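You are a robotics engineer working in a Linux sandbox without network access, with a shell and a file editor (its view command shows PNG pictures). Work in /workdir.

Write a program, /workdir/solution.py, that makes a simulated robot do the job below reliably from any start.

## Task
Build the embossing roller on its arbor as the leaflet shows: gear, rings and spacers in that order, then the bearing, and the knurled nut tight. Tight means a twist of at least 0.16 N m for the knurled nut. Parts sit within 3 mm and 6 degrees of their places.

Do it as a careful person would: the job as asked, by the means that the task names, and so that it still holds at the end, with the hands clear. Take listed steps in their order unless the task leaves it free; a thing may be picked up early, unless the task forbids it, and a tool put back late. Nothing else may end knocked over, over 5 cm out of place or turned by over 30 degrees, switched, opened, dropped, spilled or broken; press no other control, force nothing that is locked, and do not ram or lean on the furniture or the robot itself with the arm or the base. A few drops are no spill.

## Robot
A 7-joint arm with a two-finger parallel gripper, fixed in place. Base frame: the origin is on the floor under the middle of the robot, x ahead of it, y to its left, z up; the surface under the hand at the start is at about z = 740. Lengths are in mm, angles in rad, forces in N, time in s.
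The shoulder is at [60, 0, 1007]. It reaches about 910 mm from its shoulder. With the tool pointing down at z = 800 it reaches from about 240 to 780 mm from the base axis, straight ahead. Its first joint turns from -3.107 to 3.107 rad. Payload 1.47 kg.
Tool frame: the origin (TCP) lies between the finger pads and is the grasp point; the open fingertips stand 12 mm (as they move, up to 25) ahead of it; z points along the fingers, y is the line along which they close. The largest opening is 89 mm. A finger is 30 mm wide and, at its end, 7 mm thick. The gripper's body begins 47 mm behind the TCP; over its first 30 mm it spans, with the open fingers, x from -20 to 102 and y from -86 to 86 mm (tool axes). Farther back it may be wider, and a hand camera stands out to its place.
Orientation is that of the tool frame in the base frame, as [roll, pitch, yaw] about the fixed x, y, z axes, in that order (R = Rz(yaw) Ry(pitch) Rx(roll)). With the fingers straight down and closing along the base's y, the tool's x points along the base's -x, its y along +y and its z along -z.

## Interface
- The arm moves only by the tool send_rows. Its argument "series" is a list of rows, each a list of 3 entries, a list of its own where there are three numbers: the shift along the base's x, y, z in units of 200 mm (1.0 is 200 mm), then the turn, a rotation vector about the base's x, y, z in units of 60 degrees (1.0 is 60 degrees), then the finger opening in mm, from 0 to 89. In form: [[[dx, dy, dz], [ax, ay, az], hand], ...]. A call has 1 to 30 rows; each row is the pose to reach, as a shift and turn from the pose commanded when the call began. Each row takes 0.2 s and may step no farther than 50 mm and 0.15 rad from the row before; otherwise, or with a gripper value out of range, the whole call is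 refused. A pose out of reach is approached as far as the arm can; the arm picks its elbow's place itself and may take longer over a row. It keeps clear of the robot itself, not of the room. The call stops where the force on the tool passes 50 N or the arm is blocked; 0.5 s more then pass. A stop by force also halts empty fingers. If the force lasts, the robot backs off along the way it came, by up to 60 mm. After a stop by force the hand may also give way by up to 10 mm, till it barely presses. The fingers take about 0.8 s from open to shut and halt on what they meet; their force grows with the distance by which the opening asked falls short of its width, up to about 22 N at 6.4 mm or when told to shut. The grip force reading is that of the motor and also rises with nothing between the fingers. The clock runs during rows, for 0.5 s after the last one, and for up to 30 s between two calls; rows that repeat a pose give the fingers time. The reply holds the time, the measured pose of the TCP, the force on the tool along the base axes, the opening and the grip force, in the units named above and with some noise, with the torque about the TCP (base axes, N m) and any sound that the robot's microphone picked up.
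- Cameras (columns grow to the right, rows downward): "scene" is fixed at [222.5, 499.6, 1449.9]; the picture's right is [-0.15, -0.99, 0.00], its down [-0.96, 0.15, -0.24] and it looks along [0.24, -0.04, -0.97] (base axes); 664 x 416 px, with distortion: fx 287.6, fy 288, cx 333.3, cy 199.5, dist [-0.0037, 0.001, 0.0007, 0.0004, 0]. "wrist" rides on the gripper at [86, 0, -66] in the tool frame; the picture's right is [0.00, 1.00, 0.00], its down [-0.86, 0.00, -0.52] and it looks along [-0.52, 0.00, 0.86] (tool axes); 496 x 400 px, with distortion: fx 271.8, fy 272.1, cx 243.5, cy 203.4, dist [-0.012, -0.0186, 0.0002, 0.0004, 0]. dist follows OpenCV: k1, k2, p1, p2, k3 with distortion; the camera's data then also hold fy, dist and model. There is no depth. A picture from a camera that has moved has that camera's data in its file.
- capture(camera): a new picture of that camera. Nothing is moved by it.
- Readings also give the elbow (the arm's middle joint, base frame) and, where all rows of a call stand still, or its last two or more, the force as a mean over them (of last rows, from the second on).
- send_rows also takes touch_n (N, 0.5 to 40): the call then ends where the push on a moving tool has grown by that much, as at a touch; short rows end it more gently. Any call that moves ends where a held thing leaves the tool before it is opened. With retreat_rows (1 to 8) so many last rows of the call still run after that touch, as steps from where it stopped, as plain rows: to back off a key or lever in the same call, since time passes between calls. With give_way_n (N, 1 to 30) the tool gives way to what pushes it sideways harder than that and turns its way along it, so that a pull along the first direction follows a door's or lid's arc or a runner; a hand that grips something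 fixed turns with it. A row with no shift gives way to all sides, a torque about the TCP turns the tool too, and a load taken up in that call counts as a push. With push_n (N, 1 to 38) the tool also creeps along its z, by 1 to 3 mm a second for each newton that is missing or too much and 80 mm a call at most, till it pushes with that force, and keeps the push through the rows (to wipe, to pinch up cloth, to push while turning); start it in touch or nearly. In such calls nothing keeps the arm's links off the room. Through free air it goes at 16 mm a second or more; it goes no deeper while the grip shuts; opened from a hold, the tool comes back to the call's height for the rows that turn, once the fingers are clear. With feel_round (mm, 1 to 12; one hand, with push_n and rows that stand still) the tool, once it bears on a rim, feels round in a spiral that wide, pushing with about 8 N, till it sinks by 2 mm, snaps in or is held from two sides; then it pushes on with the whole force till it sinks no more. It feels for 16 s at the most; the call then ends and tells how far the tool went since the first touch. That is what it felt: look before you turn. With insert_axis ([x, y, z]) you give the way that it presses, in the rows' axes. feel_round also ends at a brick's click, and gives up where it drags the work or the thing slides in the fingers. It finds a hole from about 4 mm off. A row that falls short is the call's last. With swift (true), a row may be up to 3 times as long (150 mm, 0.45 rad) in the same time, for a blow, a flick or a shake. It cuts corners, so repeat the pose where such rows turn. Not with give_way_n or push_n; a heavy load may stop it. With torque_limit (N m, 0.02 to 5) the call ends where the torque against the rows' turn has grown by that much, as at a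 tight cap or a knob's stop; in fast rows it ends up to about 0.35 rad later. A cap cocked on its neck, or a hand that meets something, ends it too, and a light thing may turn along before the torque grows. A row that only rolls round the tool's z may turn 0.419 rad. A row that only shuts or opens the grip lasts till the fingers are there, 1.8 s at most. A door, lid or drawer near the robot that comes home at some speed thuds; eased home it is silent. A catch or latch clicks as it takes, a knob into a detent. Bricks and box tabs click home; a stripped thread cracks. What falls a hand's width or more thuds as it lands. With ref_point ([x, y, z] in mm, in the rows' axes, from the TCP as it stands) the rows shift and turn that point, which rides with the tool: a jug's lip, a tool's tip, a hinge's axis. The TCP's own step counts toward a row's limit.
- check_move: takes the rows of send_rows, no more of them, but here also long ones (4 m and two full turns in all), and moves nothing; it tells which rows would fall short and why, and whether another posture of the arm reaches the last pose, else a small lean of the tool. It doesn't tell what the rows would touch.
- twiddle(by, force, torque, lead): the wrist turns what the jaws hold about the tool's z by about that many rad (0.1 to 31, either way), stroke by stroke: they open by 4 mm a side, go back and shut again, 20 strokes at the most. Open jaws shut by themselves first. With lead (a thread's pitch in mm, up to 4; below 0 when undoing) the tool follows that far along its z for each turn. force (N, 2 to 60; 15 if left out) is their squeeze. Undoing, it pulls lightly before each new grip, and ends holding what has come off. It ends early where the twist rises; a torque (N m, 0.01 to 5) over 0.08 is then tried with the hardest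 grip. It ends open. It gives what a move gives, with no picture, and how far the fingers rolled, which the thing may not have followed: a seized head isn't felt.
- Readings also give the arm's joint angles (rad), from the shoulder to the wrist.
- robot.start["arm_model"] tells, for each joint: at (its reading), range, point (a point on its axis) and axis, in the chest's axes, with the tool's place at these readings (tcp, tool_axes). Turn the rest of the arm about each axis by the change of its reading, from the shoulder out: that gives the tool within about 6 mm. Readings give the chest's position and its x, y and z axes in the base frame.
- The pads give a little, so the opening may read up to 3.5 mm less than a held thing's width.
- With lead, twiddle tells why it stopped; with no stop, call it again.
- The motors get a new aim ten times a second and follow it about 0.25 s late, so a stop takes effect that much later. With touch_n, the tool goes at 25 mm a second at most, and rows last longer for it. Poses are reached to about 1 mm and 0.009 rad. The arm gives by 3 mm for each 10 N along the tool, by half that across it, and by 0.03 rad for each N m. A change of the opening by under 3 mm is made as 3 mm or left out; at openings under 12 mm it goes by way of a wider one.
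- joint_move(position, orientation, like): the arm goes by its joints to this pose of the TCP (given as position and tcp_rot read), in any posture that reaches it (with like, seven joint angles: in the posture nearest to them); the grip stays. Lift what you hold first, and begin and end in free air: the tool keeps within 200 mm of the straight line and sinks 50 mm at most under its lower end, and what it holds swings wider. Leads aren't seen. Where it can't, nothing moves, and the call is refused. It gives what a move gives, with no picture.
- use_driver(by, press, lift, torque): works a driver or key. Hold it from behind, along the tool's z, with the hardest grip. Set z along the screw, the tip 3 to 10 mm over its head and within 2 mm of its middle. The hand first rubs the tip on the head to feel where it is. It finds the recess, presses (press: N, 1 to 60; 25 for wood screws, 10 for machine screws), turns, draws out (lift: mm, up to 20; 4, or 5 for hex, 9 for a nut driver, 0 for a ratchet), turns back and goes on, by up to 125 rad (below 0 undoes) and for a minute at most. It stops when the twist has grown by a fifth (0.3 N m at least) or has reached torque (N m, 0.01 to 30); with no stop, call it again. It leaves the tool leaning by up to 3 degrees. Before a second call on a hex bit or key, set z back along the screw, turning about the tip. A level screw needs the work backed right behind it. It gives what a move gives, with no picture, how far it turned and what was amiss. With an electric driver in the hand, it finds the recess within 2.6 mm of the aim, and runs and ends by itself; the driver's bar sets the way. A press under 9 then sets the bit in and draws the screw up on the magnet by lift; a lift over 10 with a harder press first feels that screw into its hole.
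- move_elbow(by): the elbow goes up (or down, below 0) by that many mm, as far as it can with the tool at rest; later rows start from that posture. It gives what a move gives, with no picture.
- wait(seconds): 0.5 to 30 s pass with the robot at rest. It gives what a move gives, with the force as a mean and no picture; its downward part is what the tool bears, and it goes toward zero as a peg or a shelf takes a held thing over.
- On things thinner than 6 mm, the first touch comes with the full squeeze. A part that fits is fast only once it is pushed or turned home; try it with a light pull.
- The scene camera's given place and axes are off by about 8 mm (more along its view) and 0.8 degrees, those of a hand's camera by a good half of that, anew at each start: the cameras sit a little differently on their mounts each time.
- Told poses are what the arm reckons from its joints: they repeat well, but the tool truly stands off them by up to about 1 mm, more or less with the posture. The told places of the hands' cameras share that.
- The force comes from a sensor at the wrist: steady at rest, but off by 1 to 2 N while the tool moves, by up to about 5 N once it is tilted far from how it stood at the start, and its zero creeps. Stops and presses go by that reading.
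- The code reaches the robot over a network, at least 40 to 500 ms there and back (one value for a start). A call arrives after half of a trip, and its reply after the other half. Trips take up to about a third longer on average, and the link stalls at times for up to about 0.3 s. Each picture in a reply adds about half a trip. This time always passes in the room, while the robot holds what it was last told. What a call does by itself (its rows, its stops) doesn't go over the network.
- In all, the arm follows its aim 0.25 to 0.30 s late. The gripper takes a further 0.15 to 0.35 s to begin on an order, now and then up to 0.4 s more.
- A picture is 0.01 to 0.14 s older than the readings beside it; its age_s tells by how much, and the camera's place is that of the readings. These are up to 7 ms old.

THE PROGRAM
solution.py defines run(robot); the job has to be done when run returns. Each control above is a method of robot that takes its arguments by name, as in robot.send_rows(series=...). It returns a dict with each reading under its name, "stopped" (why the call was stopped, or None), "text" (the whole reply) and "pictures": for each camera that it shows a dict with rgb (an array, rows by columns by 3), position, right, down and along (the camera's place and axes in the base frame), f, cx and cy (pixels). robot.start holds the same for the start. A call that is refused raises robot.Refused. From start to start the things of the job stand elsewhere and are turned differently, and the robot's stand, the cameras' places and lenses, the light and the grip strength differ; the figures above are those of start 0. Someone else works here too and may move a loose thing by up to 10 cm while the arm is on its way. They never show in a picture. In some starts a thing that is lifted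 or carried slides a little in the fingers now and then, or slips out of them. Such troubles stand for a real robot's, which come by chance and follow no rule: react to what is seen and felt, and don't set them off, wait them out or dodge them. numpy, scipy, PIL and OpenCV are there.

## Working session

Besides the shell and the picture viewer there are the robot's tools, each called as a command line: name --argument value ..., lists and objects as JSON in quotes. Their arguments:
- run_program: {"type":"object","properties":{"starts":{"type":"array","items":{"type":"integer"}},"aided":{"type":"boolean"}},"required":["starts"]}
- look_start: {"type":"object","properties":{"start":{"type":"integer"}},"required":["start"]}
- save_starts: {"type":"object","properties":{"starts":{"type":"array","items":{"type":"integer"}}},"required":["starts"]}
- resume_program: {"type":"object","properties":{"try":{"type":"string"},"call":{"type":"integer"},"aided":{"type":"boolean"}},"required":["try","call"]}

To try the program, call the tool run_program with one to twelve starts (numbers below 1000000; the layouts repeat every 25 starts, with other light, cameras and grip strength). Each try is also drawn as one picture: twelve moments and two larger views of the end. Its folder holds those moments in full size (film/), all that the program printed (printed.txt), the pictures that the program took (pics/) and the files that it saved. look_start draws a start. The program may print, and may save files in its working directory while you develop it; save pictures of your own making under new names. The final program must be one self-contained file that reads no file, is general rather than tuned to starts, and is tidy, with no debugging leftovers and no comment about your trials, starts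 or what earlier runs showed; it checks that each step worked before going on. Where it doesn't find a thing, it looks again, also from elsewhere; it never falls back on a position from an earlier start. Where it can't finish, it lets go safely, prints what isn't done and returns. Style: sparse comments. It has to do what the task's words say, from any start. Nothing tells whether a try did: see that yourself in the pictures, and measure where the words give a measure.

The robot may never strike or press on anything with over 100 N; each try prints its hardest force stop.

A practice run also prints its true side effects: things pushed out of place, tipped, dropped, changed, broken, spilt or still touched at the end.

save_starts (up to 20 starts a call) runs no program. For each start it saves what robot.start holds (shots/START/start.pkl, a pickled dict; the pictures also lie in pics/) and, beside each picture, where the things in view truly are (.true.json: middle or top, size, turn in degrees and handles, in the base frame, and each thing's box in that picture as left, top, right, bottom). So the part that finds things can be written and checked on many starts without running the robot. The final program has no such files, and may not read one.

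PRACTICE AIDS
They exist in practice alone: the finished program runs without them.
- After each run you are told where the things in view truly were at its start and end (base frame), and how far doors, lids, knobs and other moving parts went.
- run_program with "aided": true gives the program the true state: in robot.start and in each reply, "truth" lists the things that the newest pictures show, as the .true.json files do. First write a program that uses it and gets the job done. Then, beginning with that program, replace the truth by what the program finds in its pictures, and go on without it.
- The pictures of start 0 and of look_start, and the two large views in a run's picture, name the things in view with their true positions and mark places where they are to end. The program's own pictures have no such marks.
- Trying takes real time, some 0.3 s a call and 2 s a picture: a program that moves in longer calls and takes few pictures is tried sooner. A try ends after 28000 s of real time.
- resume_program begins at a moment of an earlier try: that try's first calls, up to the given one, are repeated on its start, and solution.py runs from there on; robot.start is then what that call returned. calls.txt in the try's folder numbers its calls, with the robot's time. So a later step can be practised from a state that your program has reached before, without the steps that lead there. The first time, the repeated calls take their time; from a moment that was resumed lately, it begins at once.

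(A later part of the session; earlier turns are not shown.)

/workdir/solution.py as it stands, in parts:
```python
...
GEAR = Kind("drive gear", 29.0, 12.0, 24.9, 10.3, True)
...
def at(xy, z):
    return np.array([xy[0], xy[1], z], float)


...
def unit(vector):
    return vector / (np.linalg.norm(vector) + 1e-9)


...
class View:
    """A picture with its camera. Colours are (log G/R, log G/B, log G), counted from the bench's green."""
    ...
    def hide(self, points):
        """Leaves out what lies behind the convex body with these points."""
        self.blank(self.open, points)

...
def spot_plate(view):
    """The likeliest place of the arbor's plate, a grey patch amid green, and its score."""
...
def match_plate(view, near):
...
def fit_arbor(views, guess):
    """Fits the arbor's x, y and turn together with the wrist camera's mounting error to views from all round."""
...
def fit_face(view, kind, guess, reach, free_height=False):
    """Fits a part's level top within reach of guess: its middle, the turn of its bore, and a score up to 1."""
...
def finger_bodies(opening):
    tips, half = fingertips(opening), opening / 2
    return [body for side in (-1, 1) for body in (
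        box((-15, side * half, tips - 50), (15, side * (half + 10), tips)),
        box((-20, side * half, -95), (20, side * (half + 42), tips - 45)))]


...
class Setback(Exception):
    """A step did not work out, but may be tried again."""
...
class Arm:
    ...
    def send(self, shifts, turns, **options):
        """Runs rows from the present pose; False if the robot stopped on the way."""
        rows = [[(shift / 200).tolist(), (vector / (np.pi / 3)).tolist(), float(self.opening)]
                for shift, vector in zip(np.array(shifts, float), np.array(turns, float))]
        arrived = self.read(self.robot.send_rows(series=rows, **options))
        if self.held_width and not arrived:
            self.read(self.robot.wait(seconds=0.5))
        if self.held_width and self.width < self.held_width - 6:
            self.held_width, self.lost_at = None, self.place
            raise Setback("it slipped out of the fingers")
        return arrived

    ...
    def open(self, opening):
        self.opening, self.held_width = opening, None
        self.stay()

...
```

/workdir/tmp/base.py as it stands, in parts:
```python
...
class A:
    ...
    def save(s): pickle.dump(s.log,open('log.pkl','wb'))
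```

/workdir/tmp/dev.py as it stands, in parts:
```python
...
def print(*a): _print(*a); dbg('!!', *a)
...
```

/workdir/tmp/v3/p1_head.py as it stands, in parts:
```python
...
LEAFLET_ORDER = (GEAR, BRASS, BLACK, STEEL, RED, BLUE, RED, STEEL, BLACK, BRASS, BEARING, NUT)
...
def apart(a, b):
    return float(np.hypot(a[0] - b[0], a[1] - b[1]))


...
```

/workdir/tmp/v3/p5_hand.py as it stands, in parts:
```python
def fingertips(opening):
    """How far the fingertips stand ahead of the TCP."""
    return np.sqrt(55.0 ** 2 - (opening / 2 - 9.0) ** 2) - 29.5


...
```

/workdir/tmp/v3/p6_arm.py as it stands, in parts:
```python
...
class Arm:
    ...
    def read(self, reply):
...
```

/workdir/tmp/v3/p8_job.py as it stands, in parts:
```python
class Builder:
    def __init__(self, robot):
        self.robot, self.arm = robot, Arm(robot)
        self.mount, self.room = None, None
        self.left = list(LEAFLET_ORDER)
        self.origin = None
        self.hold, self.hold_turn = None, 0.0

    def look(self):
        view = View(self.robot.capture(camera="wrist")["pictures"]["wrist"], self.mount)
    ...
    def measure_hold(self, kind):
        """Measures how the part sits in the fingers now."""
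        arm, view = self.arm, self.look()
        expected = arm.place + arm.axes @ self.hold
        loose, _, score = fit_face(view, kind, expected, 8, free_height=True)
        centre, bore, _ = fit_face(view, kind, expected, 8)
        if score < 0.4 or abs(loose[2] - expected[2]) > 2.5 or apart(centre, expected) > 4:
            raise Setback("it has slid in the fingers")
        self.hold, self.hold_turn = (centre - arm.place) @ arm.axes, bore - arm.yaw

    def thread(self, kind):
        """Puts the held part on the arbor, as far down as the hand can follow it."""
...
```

View /workdir/tmp/seats.png

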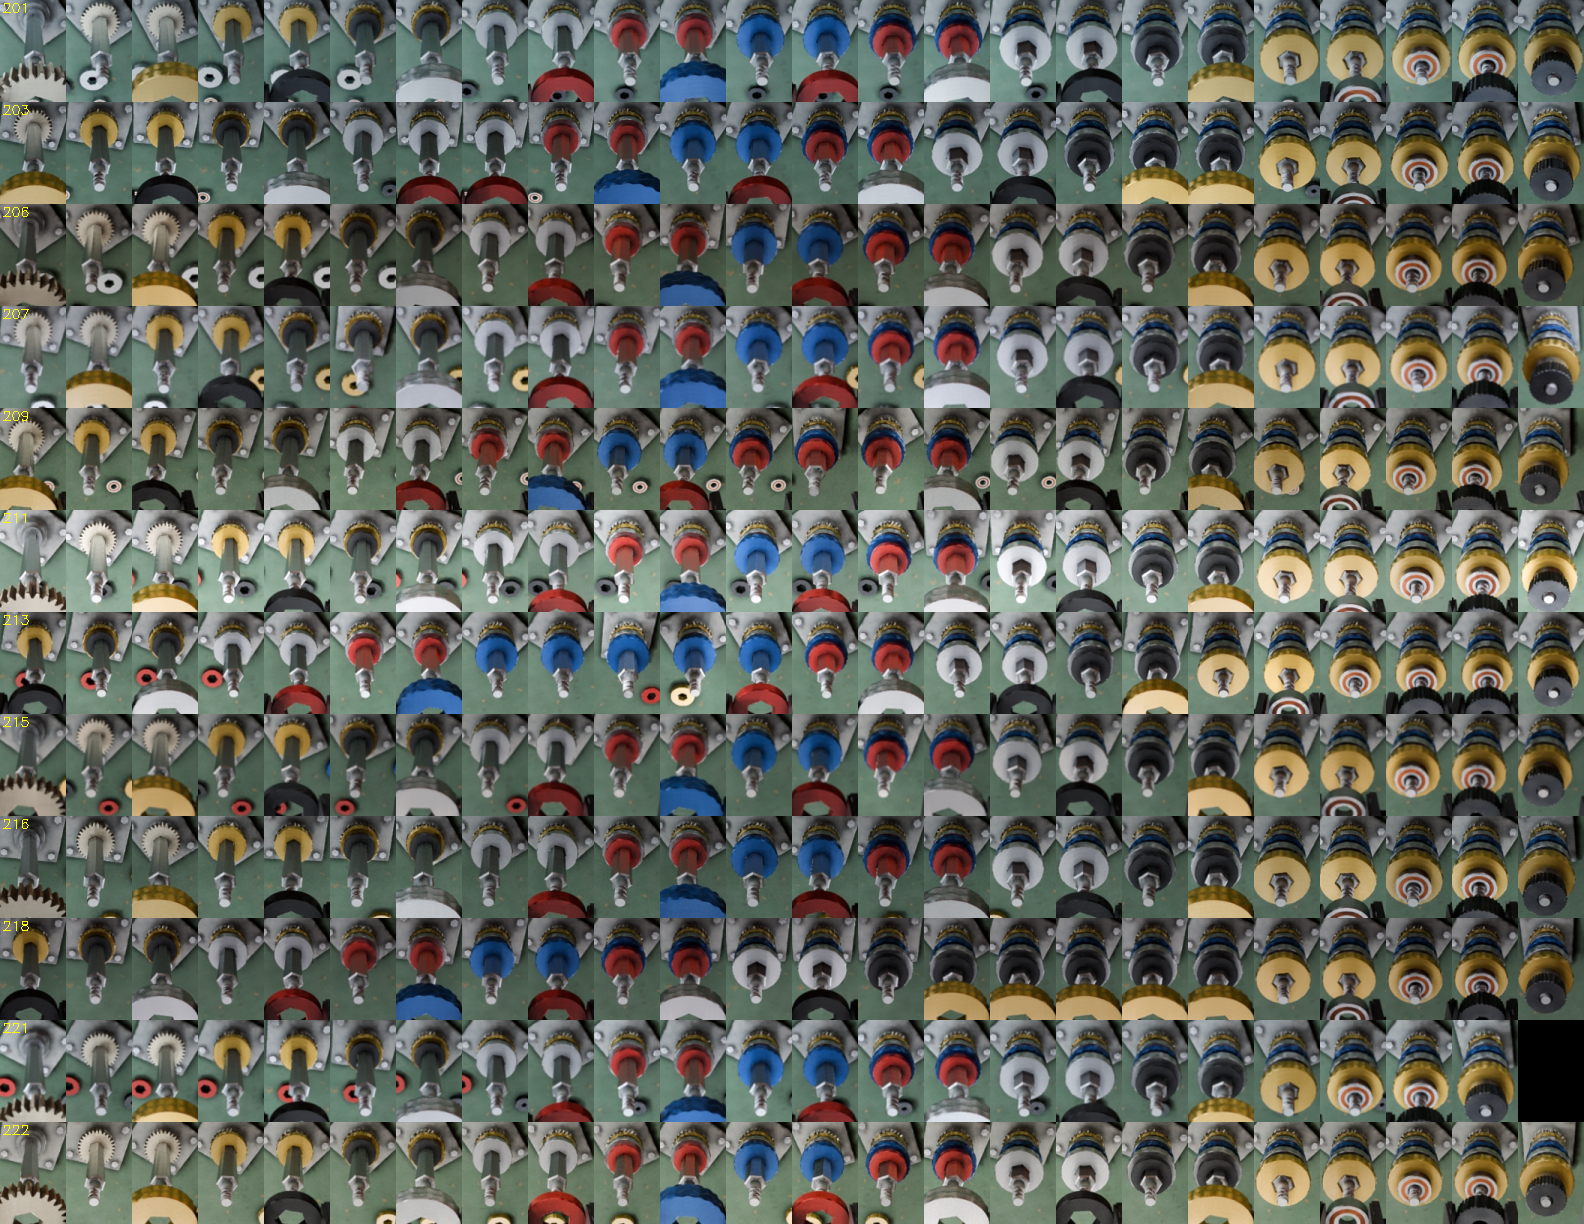

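```bash
cd /workdir && cat > tmp/holds.py <<'E'
import sys,glob,json,numpy as np,cv2
sys.path.insert(0,'/workdir')
import solution as S
from PIL import Image
d='/workdir/runs/'+sys.argv[1]
pics=[]
for f in sorted(glob.glob(d+'/pics/*_wrist.json')):
    j=json.load(open(f))
    pos,right,down,along=(np.array(j[k]) for k in('position','right','down','along'))
    y=right; z=-0.517*down+0.856*along; x=np.cross(y,z)
    pics.append((f,j,pos-86*x+66*z,z))
arb=pics[-1][2]
sel=[p for p in pics if np.linalg.norm(p[2]-arb)<5 and p[3][2]<-0.99]
tiles=[]
for i in map(int,sys.argv[2:]):
    f,j,tcp,z=sel[i]; j=dict(j); j['rgb']=np.array(Image.open(f[:-4]+'png').convert('RGB'))
    v=S.View(j); print(f[-13:],tcp.round(1))
    tiles.append(j['rgb'][130:400,110:390])
Image.fromarray(np.hstack(tiles)).save('/workdir/tmp/holds.png')
E
python tmp/holds.py 017_start218 -10 -9 -8 -7 -6; grep -n "" runs/017_start218/calls.txt | sed -n '255,350p' | awk -F: '{printf "%s | ",$2}' | sed 's/send_rows/sr/g'
```

```text
91_wrist.json [511.5 250.9 965.8]
12_wrist.json [511.3 250.5 966.8]
32_wrist.json [511.8 250.7 966.6]
69_wrist.json [511.9 250.6 966.4]
92_wrist.json [511.8 250.8 965.4]
255 412.2 s wait | 256 413.6 s sr | 257 414.8 s sr | 258 416.6 s sr | 259 417.6 s sr | 260 419.2 s sr | 261 419.6 s capture | 262 421.9 s sr | 263 422.2 s capture | 264 424.2 s sr | 265 425.8 s sr | 266 428.0 s sr | 267 429.4 s sr | 268 431.3 s sr | 269 432.9 s sr | 270 433.1 s capture | 271 435.2 s sr | 272 437.4 s sr | 273 440.1 s sr | 274 441.4 s wait | 275 442.8 s sr | 276 444.0 s sr | 277 445.9 s sr | 278 446.9 s sr | 279 448.5 s sr | 280 448.8 s capture | 281 451.2 s sr | 282 451.4 s capture | 283 453.5 s sr | 284 455.1 s sr | 285 457.2 s sr | 286 458.6 s sr | 287 460.6 s sr | 288 462.5 s sr | 289 462.8 s capture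 | 290 464.9 s sr | 291 467.1 s sr | 292 469.7 s sr | 293 470.9 s wait | 294 472.6 s sr | 295 473.8 s sr | 296 475.7 s sr | 297 476.7 s sr | 298 478.2 s sr | 299 478.5 s capture | 300 480.9 s sr | 301 481.2 s capture | 302 483.2 s sr | 303 484.9 s sr | 304 487.0 s sr | 305 488.4 s sr | 306 490.4 s sr | 307 491.7 s wait | 308 493.5 s sr | 309 495.1 s sr | 310 496.5 s sr | 311 498.4 s joint_move | 312 498.6 s capture | 313 500.9 s joint_move | 314 502.3 s sr | 315 502.5 s capture | 316 504.9 s sr | 317 505.2 s capture | 318 507.2 s sr | 319 508.8 s sr | 320 511.0 s sr | 321 512.4 s sr | 322 514.2 s sr | 323 516.1 s sr | 324 516.4 s capture | 325 518.9 s sr | 326 521.4 s sr | 327 522.7 s wait | 328 524.5 s sr | 329 525.9 s sr | 330 527.7 s sr | 331 529.2 s sr | 332 530.6 s sr | 333 532.4 s joint_move | 334 532.7 s capture | 335 534.9 s joint_move | 336 536.3 s sr | 337 536.6 s capture | 338 539.0 s sr | 339 539.2 s capture | 340 541.2 s sr | 341 542.8 s sr | 342 545.0 s sr | 343 546.5 s sr | 344 548.4 s sr | 345 550.6 s sr | 346 550.9 s capture | 347 552.5 s sr | 348 554.5 s sr | 349 556.1 s sr | 350 557.4 s wait | 
```

View /workdir/tmp/holds.png

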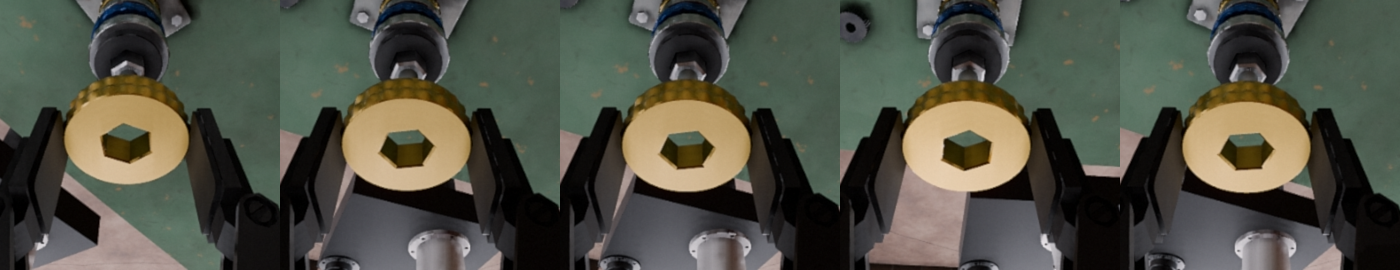

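```bash
cd /workdir && cat > tmp/holds2.py <<'E'
import sys,glob,json,numpy as np,cv2,pickle,os
sys.path.insert(0,'/workdir')
import solution as S
from PIL import Image
def load(d):
    pics=[]
    for f in sorted(glob.glob(d+'/pics/*_wrist.json'),key=lambda f:int(os.path.basename(f).split('_')[0])):
        j=json.load(open(f))
        pos,right,down,along=(np.array(j[k]) for k in('position','right','down','along'))
        y=S.unit(right); z=S.unit(-np.sin(S.CAMERA_SLANT)*down+np.cos(S.CAMERA_SLANT)*along); x=np.cross(y,z)
        pics.append((f,j,pos-86*x+66*z,np.array([x,y,z]).T))
    return pics
def view(p,mount,width):
    f,j,tcp,ax=p; j=dict(j); j['rgb']=np.array(Image.open(f[:-4]+'png').convert('RGB'))
    v=S.View(j,mount)
    for b in S.finger_bodies(width): v.hide(b@ax.T+tcp)
    return v
def calib(pics):
    k=next(i for i,p in enumerate(pics) if i and p[3][2,2]<-0.99 and p[2][2]<1000)
    v0=view(pics[k-1],None,89); a,_=S.match_plate(v0,S.spot_plate(v0)[0])
    return S.fit_arbor([view(p,None,89) for p in pics[k:k+5]],a)
if __name__=='__main__':
    pics=load('/workdir/runs/'+sys.argv[1]); arbor,mount,q=calib(pics); print(arbor,mount.round(4),q)
    sel=[p for p in pics if np.linalg.norm(p[2]-pics[-1][2])<5 and p[3][2,2]<-0.99]
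    kind=getattr(S,sys.argv[2])
    for i in map(int,sys.argv[3:]):
        p=sel[i]; v=view(p,mount,2*kind.radius)
        hz=p[2][2]-(S.TIP+16+kind.height)
        exp=S.at(arbor,S.TIP+16+kind.height)
        loose,_,sc=S.fit_face(v,kind,exp,8,True); c,b,sc2=S.fit_face(v,kind,exp,8)
        print(i,'hz %.1f'%hz,'loose',((loose-exp)@p[3]).round(1),'%.2f'%sc,'fixed',((c-exp)@p[3]).round(1),'%.2f'%sc2)
E
python tmp/holds2.py 017_start218 BRASS -10 -9 -8 -7 -6
```

```text
[510.35216056 250.191154     1.55951359] [ 2.3673e+00  1.8846e+00 -3.8778e+00 -7.2000e-03  7.8000e-03  1.3000e-03] 0.7816593886462883
-10 hz 9.8 loose [1.7 0.5 2.4] 0.95 fixed [ 4.5 -0.2  0. ] 0.61
-9 hz 10.9 loose [ 2.9  0.2 -3. ] 0.86 fixed [ 0.3  0.5 -0. ] 0.45
-8 hz 10.7 loose [ 3.1  0.3 -3.2] 0.80 fixed [-1.8 -0.1 -0. ] 0.40
-7 hz 10.4 loose [ 2.3 -0.  -2.3] 0.74 fixed [-0.1  0.5  0. ] 0.63
-6 hz 9.4 loose [ 2.2  0.3 -2. ] 0.87 fixed [ 0.4  0.6 -0. ] 0.65
```

```bash
cd /workdir && cat > tmp/holds3.py <<'E'
import sys,glob,pickle
sys.path.insert(0,'/workdir/tmp')
from holds2 import *
from multiprocessing import Pool
def one(d):
    pics=load(d); arbor,mount,q=calib(pics)
    sel=[p for p in pics if S.apart(p[2],arbor)<8 and p[3][2,2]<-0.99 and 955<p[2][2]<972]
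    out=[];k=0
    for p in sel:
        best=None
        for kk in (k,k+1):
            if kk>11: continue
            kind=S.LEAFLET_ORDER[kk]
            exp=S.at(arbor,S.TIP+16+kind.height)
            hz=p[2][2]-exp[2]; nom=S.TIP_GAP+S.fingertips(2*kind.radius)-kind.height
            if abs(hz-nom)>2.2: continue
            v=view(p,mount,2*kind.radius)
            loose,_,sc=S.fit_face(v,kind,exp,8,True); c,b,sc2=S.fit_face(v,kind,exp,8)
            if sc>0.4 and (best is None or sc>best[1]): best=(kk,sc,sc2,(loose-exp)@p[3],(c-exp)@p[3],hz-nom)
        if best: k=best[0]; out.append(best)
    return d[-3:],mount,out
if __name__=='__main__':
    with Pool(4) as P: R=P.map(one,sorted(sum([glob.glob('/workdir/runs/'+a) for a in sys.argv[1:]],[])))
    pickle.dump(R,open('/workdir/tmp/holds.pkl','wb'))
    for d,m,out in R:
        print(d,'mz%.1f'%m[2],' '.join('%s%.1f'%(S.LEAFLET_ORDER[o[0]].name[:3],o[3][2]) for o in out))
E
nproc; time python tmp/holds3.py '017_*' '015_*'
```

```text
2
100 mz2.8 dri1.3 bra0.6 bla-0.7 ste1.1 red1.4 blu-0.7 red1.5 red1.3 ste-0.2 bla1.6
102 mz-12.9 dri0.6 bra-1.3 bla-1.3 ste-1.7 red0.1 blu-1.0 red-0.5 ste-1.1 bla4.4 bla-0.3 bra-1.9 bal-1.3 knu-0.8
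104 mz0.4 dri0.4 bra-0.9 bla0.5 ste-0.3 red0.9 blu-0.3 red0.5 ste1.1 bla-1.3 bra-0.0 bal-0.0 knu-1.7
105 mz0.6 dri-0.9 bra-1.9 bla-1.3 ste-1.0 red-0.9 blu-0.7 red-1.5 ste-1.5 bla-0.5 bra-1.8 bal-2.1 knu-2.1
108 mz-6.9 dri1.1 bra0.4 bla1.6 ste1.5 red0.5 blu0.2 red0.4 ste-0.2 bla0.0 bra0.9 bal-0.1 knu0.4
110 mz-6.0 dri-1.1 bra-2.5 bla-1.3 ste-1.5 red-1.2 blu-1.4 red-1.5 ste-1.3 bla-1.5 bra-1.4 bal-2.9 knu-1.5
112 mz-5.9 dri1.1 bra-0.5 bla0.3 ste-0.8 red0.6 blu-2.1 red0.2 ste-0.7 bla0.2 bra-1.3 bal-0.7 knu1.2
114 mz-1.7 dri-1.1 bra-1.3 bla-1.0 ste-0.3 red-1.8 blu-0.6 red-0.5 ste-1.9 bla-1.6 bra-0.9 bal-2.4 knu0.1
117 mz1.2 dri0.5 bra-0.1 bla-0.4 ste-1.0 red-0.5 blu-0.1 red1.0 ste0.6 bla-0.6 bra-1.3 bal-0.6 knu-0.2
119 mz-2.9 dri1.0 bra0.7 bla1.1 ste-0.1 red-0.2 blu0.0 red0.1 ste0.3 bla0.7 bra-0.0 bal-1.3 knu1.5
120 mz7.7 dri-0.4 bra-1.9 bla-1.3 ste-0.8 red-0.8 blu-1.1 red-0.6 ste-1.6 bla-0.8 bra-2.0 bal-1.8 knu-0.4
123 mz0.8 dri0.4 bra-0.4 bla0.0 ste-1.0 red0.2 blu-0.4 red-0.4 ste-0.5 bla-0.5 bra-0.9 bal-1.4 knu-0.9
201 mz9.3 bra3.1 bra-2.5 bla-2.0 ste-1.5 red-1.1 blu-0.8 red-1.6 ste-1.2 bla-2.1 bra-2.6 bal-3.0 knu0.5
203 mz6.4 dri3.0 dri0.8 bra-1.1 bla-0.5 ste1.2 red-0.9 red0.3 blu-0.5 red0.8 ste-0.2 bla0.7 bra5.6 bra-0.3 bal-2.1 knu0.2
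206 mz5.3 dri1.2 bra0.1 bla-0.6 ste0.0 red0.4 blu1.0 red0.2 ste-0.7 bla0.3 bra0.0 bal0.0 knu-1.4
207 mz6.5 dri0.6 bra-0.4 bla-0.6 ste-0.4 red0.4 blu0.0 red0.6 ste-0.6 bla-0.7 bra-1.8 bal-1.1 knu0.4
209 mz-4.6 dri-0.1 bra-1.9 bla0.5 ste0.3 red-0.9 blu-0.0 red0.1 ste0.3 bla0.2 bra0.2 bal0.1 knu-1.4
211 mz0.0 dri-0.2 bra-2.2 bla-1.4 ste-2.7 red-1.5 blu-1.6 red-1.9 ste-1.2 bla-0.5 bra-2.1 bal-1.9 knu-1.2
213 mz-9.3 dri1.4 bra1.3 bla1.3 ste-0.2 red-0.2 blu0.6 red0.9 ste-0.1 bla0.4 bra0.4 bal-1.1 knu2.7 knu2.2
215 mz0.8 dri1.9 bra0.6 bla-0.9 ste0.8 red0.2 blu-1.6 red0.4 ste-0.0 bla0.6 bra1.3 bal0.6 knu0.4
216 mz10.0 dri1.3 bra1.3 bla1.1 ste0.7 red1.4 blu2.2 red1.4 ste1.7 bla-0.3 bra0.6 bal0.9 knu0.7
218 mz-3.9 dri-1.3 bra-2.1 bla-2.2 ste-2.1 red-1.2 blu-1.2 red-1.5 ste-2.0 bla-1.4 bra2.4 bra-3.0 bra-3.2 bra-2.3 bra-2.0 bal-1.7 knu0.9
221 mz4.7 dri1.3 bra-0.1 bla0.4 ste0.3 red-0.6 blu-0.0 red0.0 ste0.1 bla0.5 bra-0.7 bal-1.0 knu-0.7
222 mz-1.9 dri0.5 bra-0.2 bla-0.0 ste-0.8 red-1.4 blu-1.0 red-0.6 ste-0.3 bla-1.1 bra-0.5 bal-1.2 knu0.1
real	0m42.562s
user	1m22.396s
sys	0m0.677s
```

```bash
cd /workdir && cat tmp/dev.py; ls runs | tail -40 | tr '\n' ' '; grep -A3 -m3 "measure_hold" runs/015_start100/dbg.txt | cut -c1-250; python - <<'E'
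import pickle,numpy as np
R=pickle.load(open('/workdir/tmp/holds.pkl','rb'))
for d,m,out in R: print(d,' '.join('%.1f'%(o[4][0]) for o in out))
E
```

```text
import pickle, time, traceback
np.set_printoptions(precision=2, suppress=True, linewidth=220)
_dbg = open('dbg.txt', 'w'); _log = []; _odd = set(); _print = print
def dbg(*a): _print(*a, file=_dbg, flush=True)
def print(*a): _print(*a); dbg('!!', *a)
class Spy:
    def __init__(s, r): s._r = r; s.start = r.start; s.Refused = r.Refused; s.n = 0; s.last = r.start
    def __getattr__(s, name):
        def call(**kw):
            try: r = getattr(s._r, name)(**kw)
            except s._r.Refused as e:
                dbg('  REFUSED', name, e); raise
            s.n += 1
            if name == 'capture':
                _log.append((s.n, r['pictures']['wrist'], r.get('truth'), {k: v for k, v in s.last.items() if k != 'pictures'})); dbg('  ', s.n, 'capture', len(_log) - 1)
                for t in r.get('truth') or []:
                    if t['name'] != 'leaflet' and (t['tilt'] > 3 or 748 < t['centre'][2] < 783 or t['centre'][2] < 740) and str(t['centre']) not in _odd: _odd.add(str(t['centre'])); dbg('  ODD', t['name'], t['centre'], 'tilt', t['tilt'])
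                return r
            s.last = r
            o = {k: v for k, v in kw.items() if k not in ('series', 'like', 'orientation', 'position')}
            ax = Rotation.from_euler('xyz', r['tcp_rot']).as_matrix()
            extra = [l[:170] for l in r['text'].split('\n') if l.split(':')[0] not in ('time','position','tcp_rot','force','moment','width','grip_force','joint angles','elbow','chest position','chest axes','mean force',"joints allow a turn about the tool's z of")]
            dbg('  ', s.n, name[:5], len(kw.get('series', '')), o or '', f"t{r['time']:.0f}", np.array(r['position']), np.array(yaw_and_tilt(ax)), 'F', r['force'], 'w', r['width'], 'q', np.array(r['joint angles'])[[2, 4, 5]], extra or '')
            return r
        return call
def _show(a):
    if isinstance(a, Kind): return a.name
    if isinstance(a, Part): return f'{a.kind.name}@{a.place.round(1)}/{a.sharpness:.2f}'
    if isinstance(a, Grasp): return f'G({a.grip[0].round(0)} sw{wrap(a.grip[1]-azimuth(a.grip[0])):.2f} tilt{a.grip[2]} room{a.room:.0f})'
    if isinstance(a, (tuple, list)): return '(' + ' '.join(_show(b) for b in a) + ')'
    if isinstance(a, View): return 'view'
    return str(round(a, 2)) if isinstance(a, float) else str(a)
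def _trace(cls, name, after=None):
    f = getattr(cls, name)
    def g(self, *a, **k):
        dbg(name, _show(a)); r = f(self, *a, **k)
        if after or r is not None: dbg(' ->', name, _show(r), after(self, *a) if after else '')
        return r
    setattr(cls, name, g)
for n in ('fit', 'choose', 'approach', 'set_down', 'lay_flat', 'wriggle', 'feel_round', 'tighten', 'pinch_on_arbor', 'put_back', 'recover', 'move_clear', 'clear_stray', 'on_its_seat'): _trace(Builder, n)
for n in ('strays',): _trace(Room, n)
_trace(Builder, 'find_arbor', lambda b: (b.room.arbor, b.mount[:3], b.mount[3:] * 1e3))
_trace(Builder, 'survey', lambda b, *a: (b.room.leaflet, len(b.room.parts), _show(b.room.parts)))
_trace(Builder, 'close_on', lambda b, *a: (b.hold, b.arm.width))
_fit_face = fit_face
_fits = []
def fit_face(view, kind, guess, reach, free_height=False):
    r = _fit_face(view, kind, guess, reach, free_height)
    if free_height or reach == 2: dbg('  loose' if free_height else '  seat', r[0] - guess, round(r[2], 2))
    return r
_trace(Builder, 'measure_hold', lambda b, k: (b.hold, round(np.degrees(wrap(b.hold_turn, np.pi / 3)), 1)))
def _th(b, kind):
    F = np.array(b.arm.reply['force']); off = at(b.arm.place + b.arm.axes @ b.hold - at(b.room.arbor, 0) + F * 0.15, 0) @ b.arm.axes
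    return 'under', round(b.underside(kind), 1), 'off', off[:2]
_trace(Builder, 'thread', _th)
_run = run
def run(robot):
    t = time.time()
    try: _run(Spy(robot))
    except BaseException:
        dbg(traceback.format_exc()); raise
    finally:
        dbg('real', round(time.time() - t), 'cpu', round(time.process_time())); pickle.dump(_log, open('log.pkl', 'wb'))
013_start16 013_start17 013_start18 013_start19 013_start21 013_start22 013_start24 013_start6 013_start7 014_start23 015_start100 015_start102 015_start104 015_start105 015_start108 015_start110 015_start112 015_start114 015_start117 015_start119 015_start120 015_start123 016_start13 016_start18 016_start22 016_start5 016_start8 016_start9 017_start201 017_start203 017_start206 017_start207 017_start209 017_start211 017_start213 017_start215 017_start216 017_start218 017_start221 017_start222 measure_hold (drive gear)
   33 capture 11
  loose [-0.41 -0.56 -1.45] 0.55
 -> measure_hold None (array([ 0.59,  0.2 , 12.1 ]), np.float64(13.4))
   34 send_ 3  t55 [325.1 467.2 954.1] [ 1.06 -0.  ] F [-0.5, -0.1, 0.0] w 58.0 q [0.01 0.   1.13] 
   35 send_ 6 {'touch_n': 5} t57 [324.2 467.  925.6] [1.07 0.  ] F [-0.3, -0.2, 0.3] w 58.0 q [ 0.01 -0.01  1.04] 
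   36 send_ 11 {'touch_n': 6} t60 [325.  466.4 882.6] [1.07 0.  ] F [0.1, -0.2, -0.5] w 58.0 q [0.02 0.   0.93] 
--
measure_hold (brass dot ring)
   52 capture 15
  loose [-0.68 -0.11 -0.79] 0.71
 -> measure_hold None (array([ 0.26, -0.55, 10.  ]), np.float64(23.8))
100 1.0 1.0 -0.9 2.9 1.2 -1.3 0.6 0.5 0.5 4.8
102 1.1 -0.2 -1.6 0.0 0.7 1.1 0.1 0.8 5.9 0.6 0.3 0.1 0.1
104 0.0 -0.5 1.0 -0.7 0.3 0.3 1.4 0.8 -0.4 0.7 0.8 -1.8
105 0.5 -1.0 -0.6 0.2 0.3 0.7 0.1 0.2 0.2 0.8 -0.1 0.1
108 -1.0 -0.8 0.5 1.5 2.1 1.0 0.8 -1.1 0.9 1.2 0.6 0.1
110 -0.4 -0.5 1.6 1.4 -0.4 -0.5 1.7 -0.1 0.1 0.1 -1.4 -0.5
112 1.5 1.2 0.8 0.8 0.7 -0.7 0.8 0.6 1.1 -0.5 0.2 1.8
114 -0.1 0.5 1.7 0.7 -0.5 1.3 0.9 -0.8 -0.5 0.7 0.4 1.0
117 0.9 -0.2 1.1 1.4 0.2 0.7 1.8 1.8 0.0 -1.1 1.1 1.9
119 0.8 0.4 2.3 1.0 -1.3 0.3 0.6 0.9 0.2 1.2 -0.7 1.0
120 -0.7 -0.2 -0.8 -0.2 0.1 -0.2 -0.4 -1.5 -0.2 0.2 0.1 0.6
123 -0.6 -0.3 -1.9 -1.5 1.2 -0.6 -0.3 0.4 0.7 0.4 -0.7 0.2
201 1.1 -1.4 -0.3 -0.8 -0.1 1.2 -1.1 0.6 0.5 -0.6 -1.4 1.0
203 3.1 -0.2 -1.3 0.9 0.8 -0.8 0.3 0.1 0.1 0.4 1.0 8.5 -0.4 -1.4 2.3
206 0.1 0.1 0.2 0.6 -0.8 1.3 0.2 -1.0 0.9 0.5 0.8 -0.2
207 1.3 0.8 0.2 -0.0 1.3 1.1 1.6 1.5 1.1 0.1 0.7 1.4
209 -1.0 -1.5 0.3 1.3 -0.4 -0.5 -0.2 1.1 0.1 1.3 1.1 0.2
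211 -0.6 -0.3 0.2 -0.4 -1.5 -1.2 -1.7 -0.9 -0.2 -0.0 -0.1 -0.0
213 0.8 0.0 0.7 0.5 -1.1 0.2 1.0 -0.1 1.0 0.7 0.6 1.3 1.1
215 1.8 1.2 -0.5 0.1 -0.1 -0.0 0.5 -0.2 1.3 1.0 1.6 -0.1
216 1.0 1.2 1.6 0.6 0.5 2.6 1.1 1.8 -0.3 0.3 2.0 1.0
218 -0.3 0.1 0.4 0.1 0.9 -0.6 0.6 0.7 -0.0 4.5 0.3 -1.8 -0.1 0.4 0.8 2.3
221 0.7 0.5 1.3 1.1 -0.2 0.1 0.9 0.4 0.5 -0.8 0.2 0.5
222 0.6 -0.4 0.2 -1.8 -1.0 -0.2 -0.5 -0.5 -1.3 1.0 0.2 0.3
```

```bash
cd /workdir && python - <<'E'
import re,glob,numpy as np
for d in sorted(glob.glob('runs/01[35]_*')):
    t=open(d+'/dbg.txt').read()
    out=[]
    for m in re.finditer(r"-> close_on None \(array\(\[(.*?)\]\).*?measure_hold \((\w+).*?loose \[(.*?)\] (\S+)\n(.*?)\n",t,re.S):
        h0=np.array(m[1].split(','),float); lo=np.array(m[3].split(),float)
        k=re.search(r"array\(\[(.*?)\]",m[5])
        seg=m[0]
        h0=np.array(re.findall(r"-> close_on None \(array\(\[(.*?)\]",seg)[-1].split(','),float)
        out.append('%.1f/%s'%(lo[2],'%.1f'%(np.array(k[1].split(','),float)-h0)[0] if k else 'X'))
    print(d[-8:],' '.join(out))
E
```

```text
3_start1 -0.5/0.3 0.2/0.3 0.8/-0.1 0.9/-0.7 -0.1/0.1 0.8/0.1 0.8/-0.3 0.8/-0.3 1.2/-1.1 0.5/-0.1 1.3/-0.2 -0.5/-0.5
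_start12 -0.5/-0.8 -0.2/0.2 0.0/0.3 0.5/0.1 -0.5/-0.2 -0.8/-0.0 -0.5/0.3 0.8/-0.8 0.1/-0.4 0.8/0.2 1.7/-1.8 -0.3/-0.2
_start13 -1.2/1.2 1.1/0.7 1.0/0.1 1.0/-0.2 0.7/-0.2 0.9/0.1 0.5/0.2 1.8/-0.0 1.5/-0.6 1.9/-0.6 2.3/-0.5 -0.2/1.2
_start16 0.1/0.3 0.0/0.4 -0.8/-0.3 -0.5/0.4 -1.2/0.2 -0.0/1.2 0.9/0.2 0.4/0.1 -0.0/0.1 -0.1/-0.7 -0.3/0.2 0.6/0.0
_start17 -0.9/0.8 1.6/-1.0 1.7/-0.3 1.0/-1.4 -0.5/0.8 -1.2/2.3 -0.2/0.7 -0.2/0.8 0.1/0.9 0.7/0.2 2.0/-0.0 -1.2/0.9
_start18 0.2/-0.8 -0.6/0.7 0.5/-0.8 0.7/0.4 -0.6/0.6 -0.1/-0.0 -0.2/0.3 -0.1/-0.1 -0.7/0.3 -0.5/0.0 0.2/0.1 -0.2/0.2
_start19 -0.2/-0.2 -0.3/-0.5 -1.8/0.3 -0.5/-0.1 -0.1/-0.1 0.0/-0.1 -1.1/1.0 -0.6/0.1 0.1/-0.5 -0.5/0.4 0.3/1.2 0.4/-0.1
_start21 -0.4/-0.2 -0.2/-0.1 -0.5/-0.2 0.1/0.9 -0.8/0.6 0.7/-1.1 -0.6/0.7 1.0/-0.5 1.0/0.1 0.1/0.3 1.2/0.0 -0.5/0.3
_start22 -1.5/0.3 -1.0/-0.6 -0.2/0.2 -0.2/-0.4 -1.2/0.5 -1.4/0.7 -0.8/-0.6 -0.5/-1.2 -0.9/-0.7 -0.8/-0.5 -0.1/0.2 -0.4/0.5
_start24 -2.5/1.6 -0.5/0.1 -1.0/-0.3 -1.0/2.1 -0.8/0.5 0.5/0.2 -1.6/0.4 -0.6/-0.1 -0.7/-0.1 -0.5/-0.4 -2.5/2.1 -0.6/0.7
3_start6 -0.6/1.2 -0.7/0.8 -0.5/0.1 -0.7/0.4 -0.8/0.3 -0.3/0.4 -0.1/0.5 -1.6/1.2 -0.1/0.2 0.1/0.4 0.1/-0.9 -2.6/X -1.2/-0.3
3_start7 -1.5/1.2 0.6/0.1 1.1/-0.7 0.8/-1.0 0.6/-0.8 0.5/-0.6 -0.1/0.7 0.5/0.9 1.0/-0.5 0.3/-0.1 1.3/-0.4 -0.7/0.1
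start100 -1.4/0.9 -0.8/0.3 0.6/-0.9 -0.2/1.6 -1.6/1.1 -0.8/0.1 -1.2/0.1 -0.6/0.3 -1.0/-0.4 -0.7/1.0 0.3/1.0 -0.6/-0.0
start102 1.0/-0.6 0.8/0.5 1.0/-1.9 1.1/0.8 -0.2/0.4 0.5/2.0 0.4/-0.5 1.7/-0.4 -4.8/X 0.5/0.3 1.6/0.3 1.5/-1.0 1.0/-0.3
start104 -0.1/-0.8 0.2/-0.8 -0.1/0.9 0.4/-0.8 -1.1/0.5 0.4/0.2 0.3/0.2 -0.7/0.9 1.5/-0.6 0.9/-1.1 1.0/0.2 0.8/-1.0
start105 0.6/-0.4 1.3/-0.6 1.0/-0.5 0.7/0.4 1.1/0.2 0.9/0.4 1.6/-0.6 1.9/-0.9 1.6/-1.3 1.1/0.2 1.6/0.0 1.6/0.0
start108 -1.9/0.7 -0.4/-0.2 -1.0/0.0 -0.9/0.7 -0.4/0.5 -0.6/1.5 -0.8/0.5 -0.3/-0.3 -0.8/0.8 -0.3/0.0 0.3/-0.4 -0.8/-0.1
start110 0.7/-0.6 2.0/0.0 1.7/1.0 1.6/1.1 1.5/-0.4 1.3/0.3 1.3/0.9 1.7/-0.5 1.4/0.2 2.0/-0.2 2.2/-0.5 1.1/-0.5
start112 -0.6/0.5 1.5/-0.2 0.7/-0.3 0.9/-0.4 -0.3/-0.0 0.8/-0.2 -0.9/-0.0 0.3/0.4 0.2/0.5 1.1/0.1 1.6/-0.7 -0.2/0.6
start114 -0.1/-0.0 1.9/-0.0 0.5/1.6 1.2/-0.4 1.3/-0.4 1.2/-0.0 0.6/-0.2 1.1/-0.0 1.1/-0.3 1.4/-0.4 2.0/0.3 1.1/-0.9
start117 0.3/-0.3 0.7/-0.8 0.6/0.5 1.1/1.2 0.3/-0.0 0.7/-0.2 -0.4/0.3 -0.5/0.9 0.2/0.7 0.7/-0.5 1.2/-0.7 0.9/0.7
start119 -0.2/0.4 -0.8/0.6 -0.6/0.8 0.0/0.2 -0.8/-0.3 0.3/0.2 -0.6/-0.0 -0.5/0.9 -0.8/0.1 -0.0/0.2 0.5/0.1 -1.4/0.5
start120 0.0/-0.1 0.7/0.0 1.5/-1.4 1.4/-1.0 1.3/-0.4 1.6/-1.2 0.8/-0.6 1.4/-1.4 1.1/-0.7 2.5/-0.2 1.8/-0.3 1.1/-0.6
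start123 -1.0/0.3 0.2/-0.2 0.0/-2.0 0.9/-0.7 0.4/0.4 0.7/0.1 -0.7/0.8 0.5/-0.3 1.0/0.3 0.4/0.4 1.7/-0.4 1.1/-0.6
```

```bash
cd /workdir && python - <<'E'
import re,glob,numpy as np,pickle,collections
sc=collections.defaultdict(list); seat=collections.defaultdict(list)
for d in sorted(glob.glob('runs/01[135]_*')):
    try: t=open(d+'/dbg.txt').read()
    except: continue
    for m in re.finditer(r"measure_hold \((\w+)[^\n]*\n[^\n]*\n  loose \[(.*?)\] (\S+)\n",t): sc[m[1]].append(float(m[3]))
    for m in re.finditer(r"\non_its_seat \((\w+)(.*?) -> on_its_seat (\w+)",t,re.S):
        s=re.findall(r"seat \[(.*?)\] (\S+)",m[2])
        if s: seat[m[1]].append((float(s[0][1]),len(s),m[3]))
for k,v in sc.items(): print(k,len(v),np.sort(v)[:8],np.median(v))
for k,v in seat.items(): print('seat',k,len(v),sorted(v)[:7],np.median([a[0] for a in v]))
R=pickle.load(open('tmp/holds.pkl','rb'))
for d,m,out in R:
    s=[0.,0.];r=[]
    for o in out:
        s.append(o[3][2]); r.append(s[-1]-np.median(s))
    print(d,' '.join('%.1f'%x for x in r if abs(x)>1.7),end=' | ')
E
```

```text
drive 26 [0.44 0.48 0.5  0.51 0.53 0.53 0.54 0.54] 0.565
brass 50 [0.6  0.66 0.68 0.68 0.68 0.7  0.7  0.71] 0.8
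black 51 [0.58 0.76 0.76 0.78 0.79 0.8  0.8  0.8 ] 0.86
steel 50 [0.67 0.7  0.71 0.71 0.74 0.74 0.74 0.75] 0.8
red 50 [0.69 0.7  0.74 0.76 0.76 0.78 0.78 0.78] 0.85
blued 26 [0.52 0.62 0.62 0.65 0.65 0.68 0.68 0.7 ] 0.78
ball 24 [0.99 0.99 0.99 0.99 0.99 0.99 0.99 0.99] 0.99
knurled 25 [0.54 0.67 0.68 0.68 0.69 0.71 0.71 0.72] 0.77
seat brass 53 [(0.41, 3, 'False'), (0.44, 3, 'False'), (0.53, 1, 'True'), (0.54, 1, 'True'), (0.57, 1, 'True'), (0.59, 1, 'True'), (0.59, 1, 'True')] 0.81
seat black 52 [(0.33, 3, 'False'), (0.58, 1, 'True'), (0.64, 1, 'True'), (0.65, 1, 'True'), (0.74, 1, 'True'), (0.74, 1, 'True'), (0.75, 1, 'True')] 0.84
seat steel 50 [(0.52, 1, 'True'), (0.57, 1, 'True'), (0.59, 1, 'True'), (0.6, 1, 'True'), (0.61, 1, 'True'), (0.66, 1, 'True'), (0.67, 1, 'True')] 0.845
seat red 52 [(0.28, 3, 'False'), (0.32, 3, 'False'), (0.4, 1, 'True'), (0.52, 3, 'True'), (0.56, 1, 'True'), (0.58, 1, 'True'), (0.63, 1, 'True')] 0.785
seat blued 26 [(0.49, 1, 'True'), (0.58, 1, 'True'), (0.58, 1, 'True'), (0.59, 1, 'True'), (0.59, 1, 'True'), (0.6, 1, 'True'), (0.6, 1, 'True')] 0.66
seat ball 25 [(0.25, 3, 'False'), (0.98, 1, 'True'), (0.98, 1, 'True'), (0.98, 1, 'True'), (0.98, 1, 'True'), (0.98, 1, 'True'), (0.98, 1, 'True')] 0.98
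seat knurled 24 [(0.56, 1, 'True'), (0.59, 1, 'True'), (0.6, 1, 'True'), (0.64, 1, 'True'), (0.65, 1, 'True'), (0.66, 1, 'True'), (0.67, 1, 'True')] 0.73
100  | 102 4.9 | 104 -1.7 | 105  | 108  | 110 -1.9 | 112 -2.1 | 114  | 117  | 119  | 120  | 123  | 201 3.1 -2.5 -2.0 1.9 | 203 3.0 5.5 -2.1 | 206  | 207  | 209 -1.9 | 211 -2.1 -1.9 | 213 2.3 1.8 | 215 1.9 -1.7 | 216  | 218 3.8 -1.8 2.5 | 221  | 222  | 
```

```bash
cd /workdir && python - <<'E'
p='src/p8_job.py'; s=open(p).read()
s=s.replace("""        self.hold, self.hold_turn = None, 0.0
""","""        self.hold, self.hold_turn = None, 0.0
        self.sags = [0.0, 0.0]
""")
old=s[s.index("        centre, bore, _ = fit_face(view, kind, expected, 8)\n"):s.index('            raise Setback("it has slid in the fingers")')]
new='''        centre, bore, _ = fit_face(view, kind, expected, 8)
        # The camera's own error in height is what the recent readings have in common.
        self.sags.append(expected[2] - loose[2])
        sag = self.sags[-1] - np.median(self.sags[-5:])
        if score < (0.3 if kind is GEAR else 0.4) or not -4 < sag < 2.5 or apart(centre, expected) > 4:
'''
s=s.replace(old,new); open(p,'w').write(s)
E
sed -n '/def measure_hold/,/def thread/p' src/p8_job.py; cat src/p*.py > solution.py; awk 'length>120' solution.py; python -c "import solution"
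```

```text
    def measure_hold(self, kind):
        """Measures how the part sits in the fingers now."""
        arm, view = self.arm, self.look()
        expected = arm.place + arm.axes @ self.hold
        loose, _, score = fit_face(view, kind, expected, 8, free_height=True)
        centre, bore, _ = fit_face(view, kind, expected, 8)
        # The camera's own error in height is what the recent readings have in common.
        self.sags.append(expected[2] - loose[2])
        sag = self.sags[-1] - np.median(self.sags[-5:])
        if score < (0.3 if kind is GEAR else 0.4) or not -4 < sag < 2.5 or apart(centre, expected) > 4:
            raise Setback("it has slid in the fingers")
        self.hold, self.hold_turn = (centre - arm.place) @ arm.axes, bore - arm.yaw

    def thread(self, kind):
```

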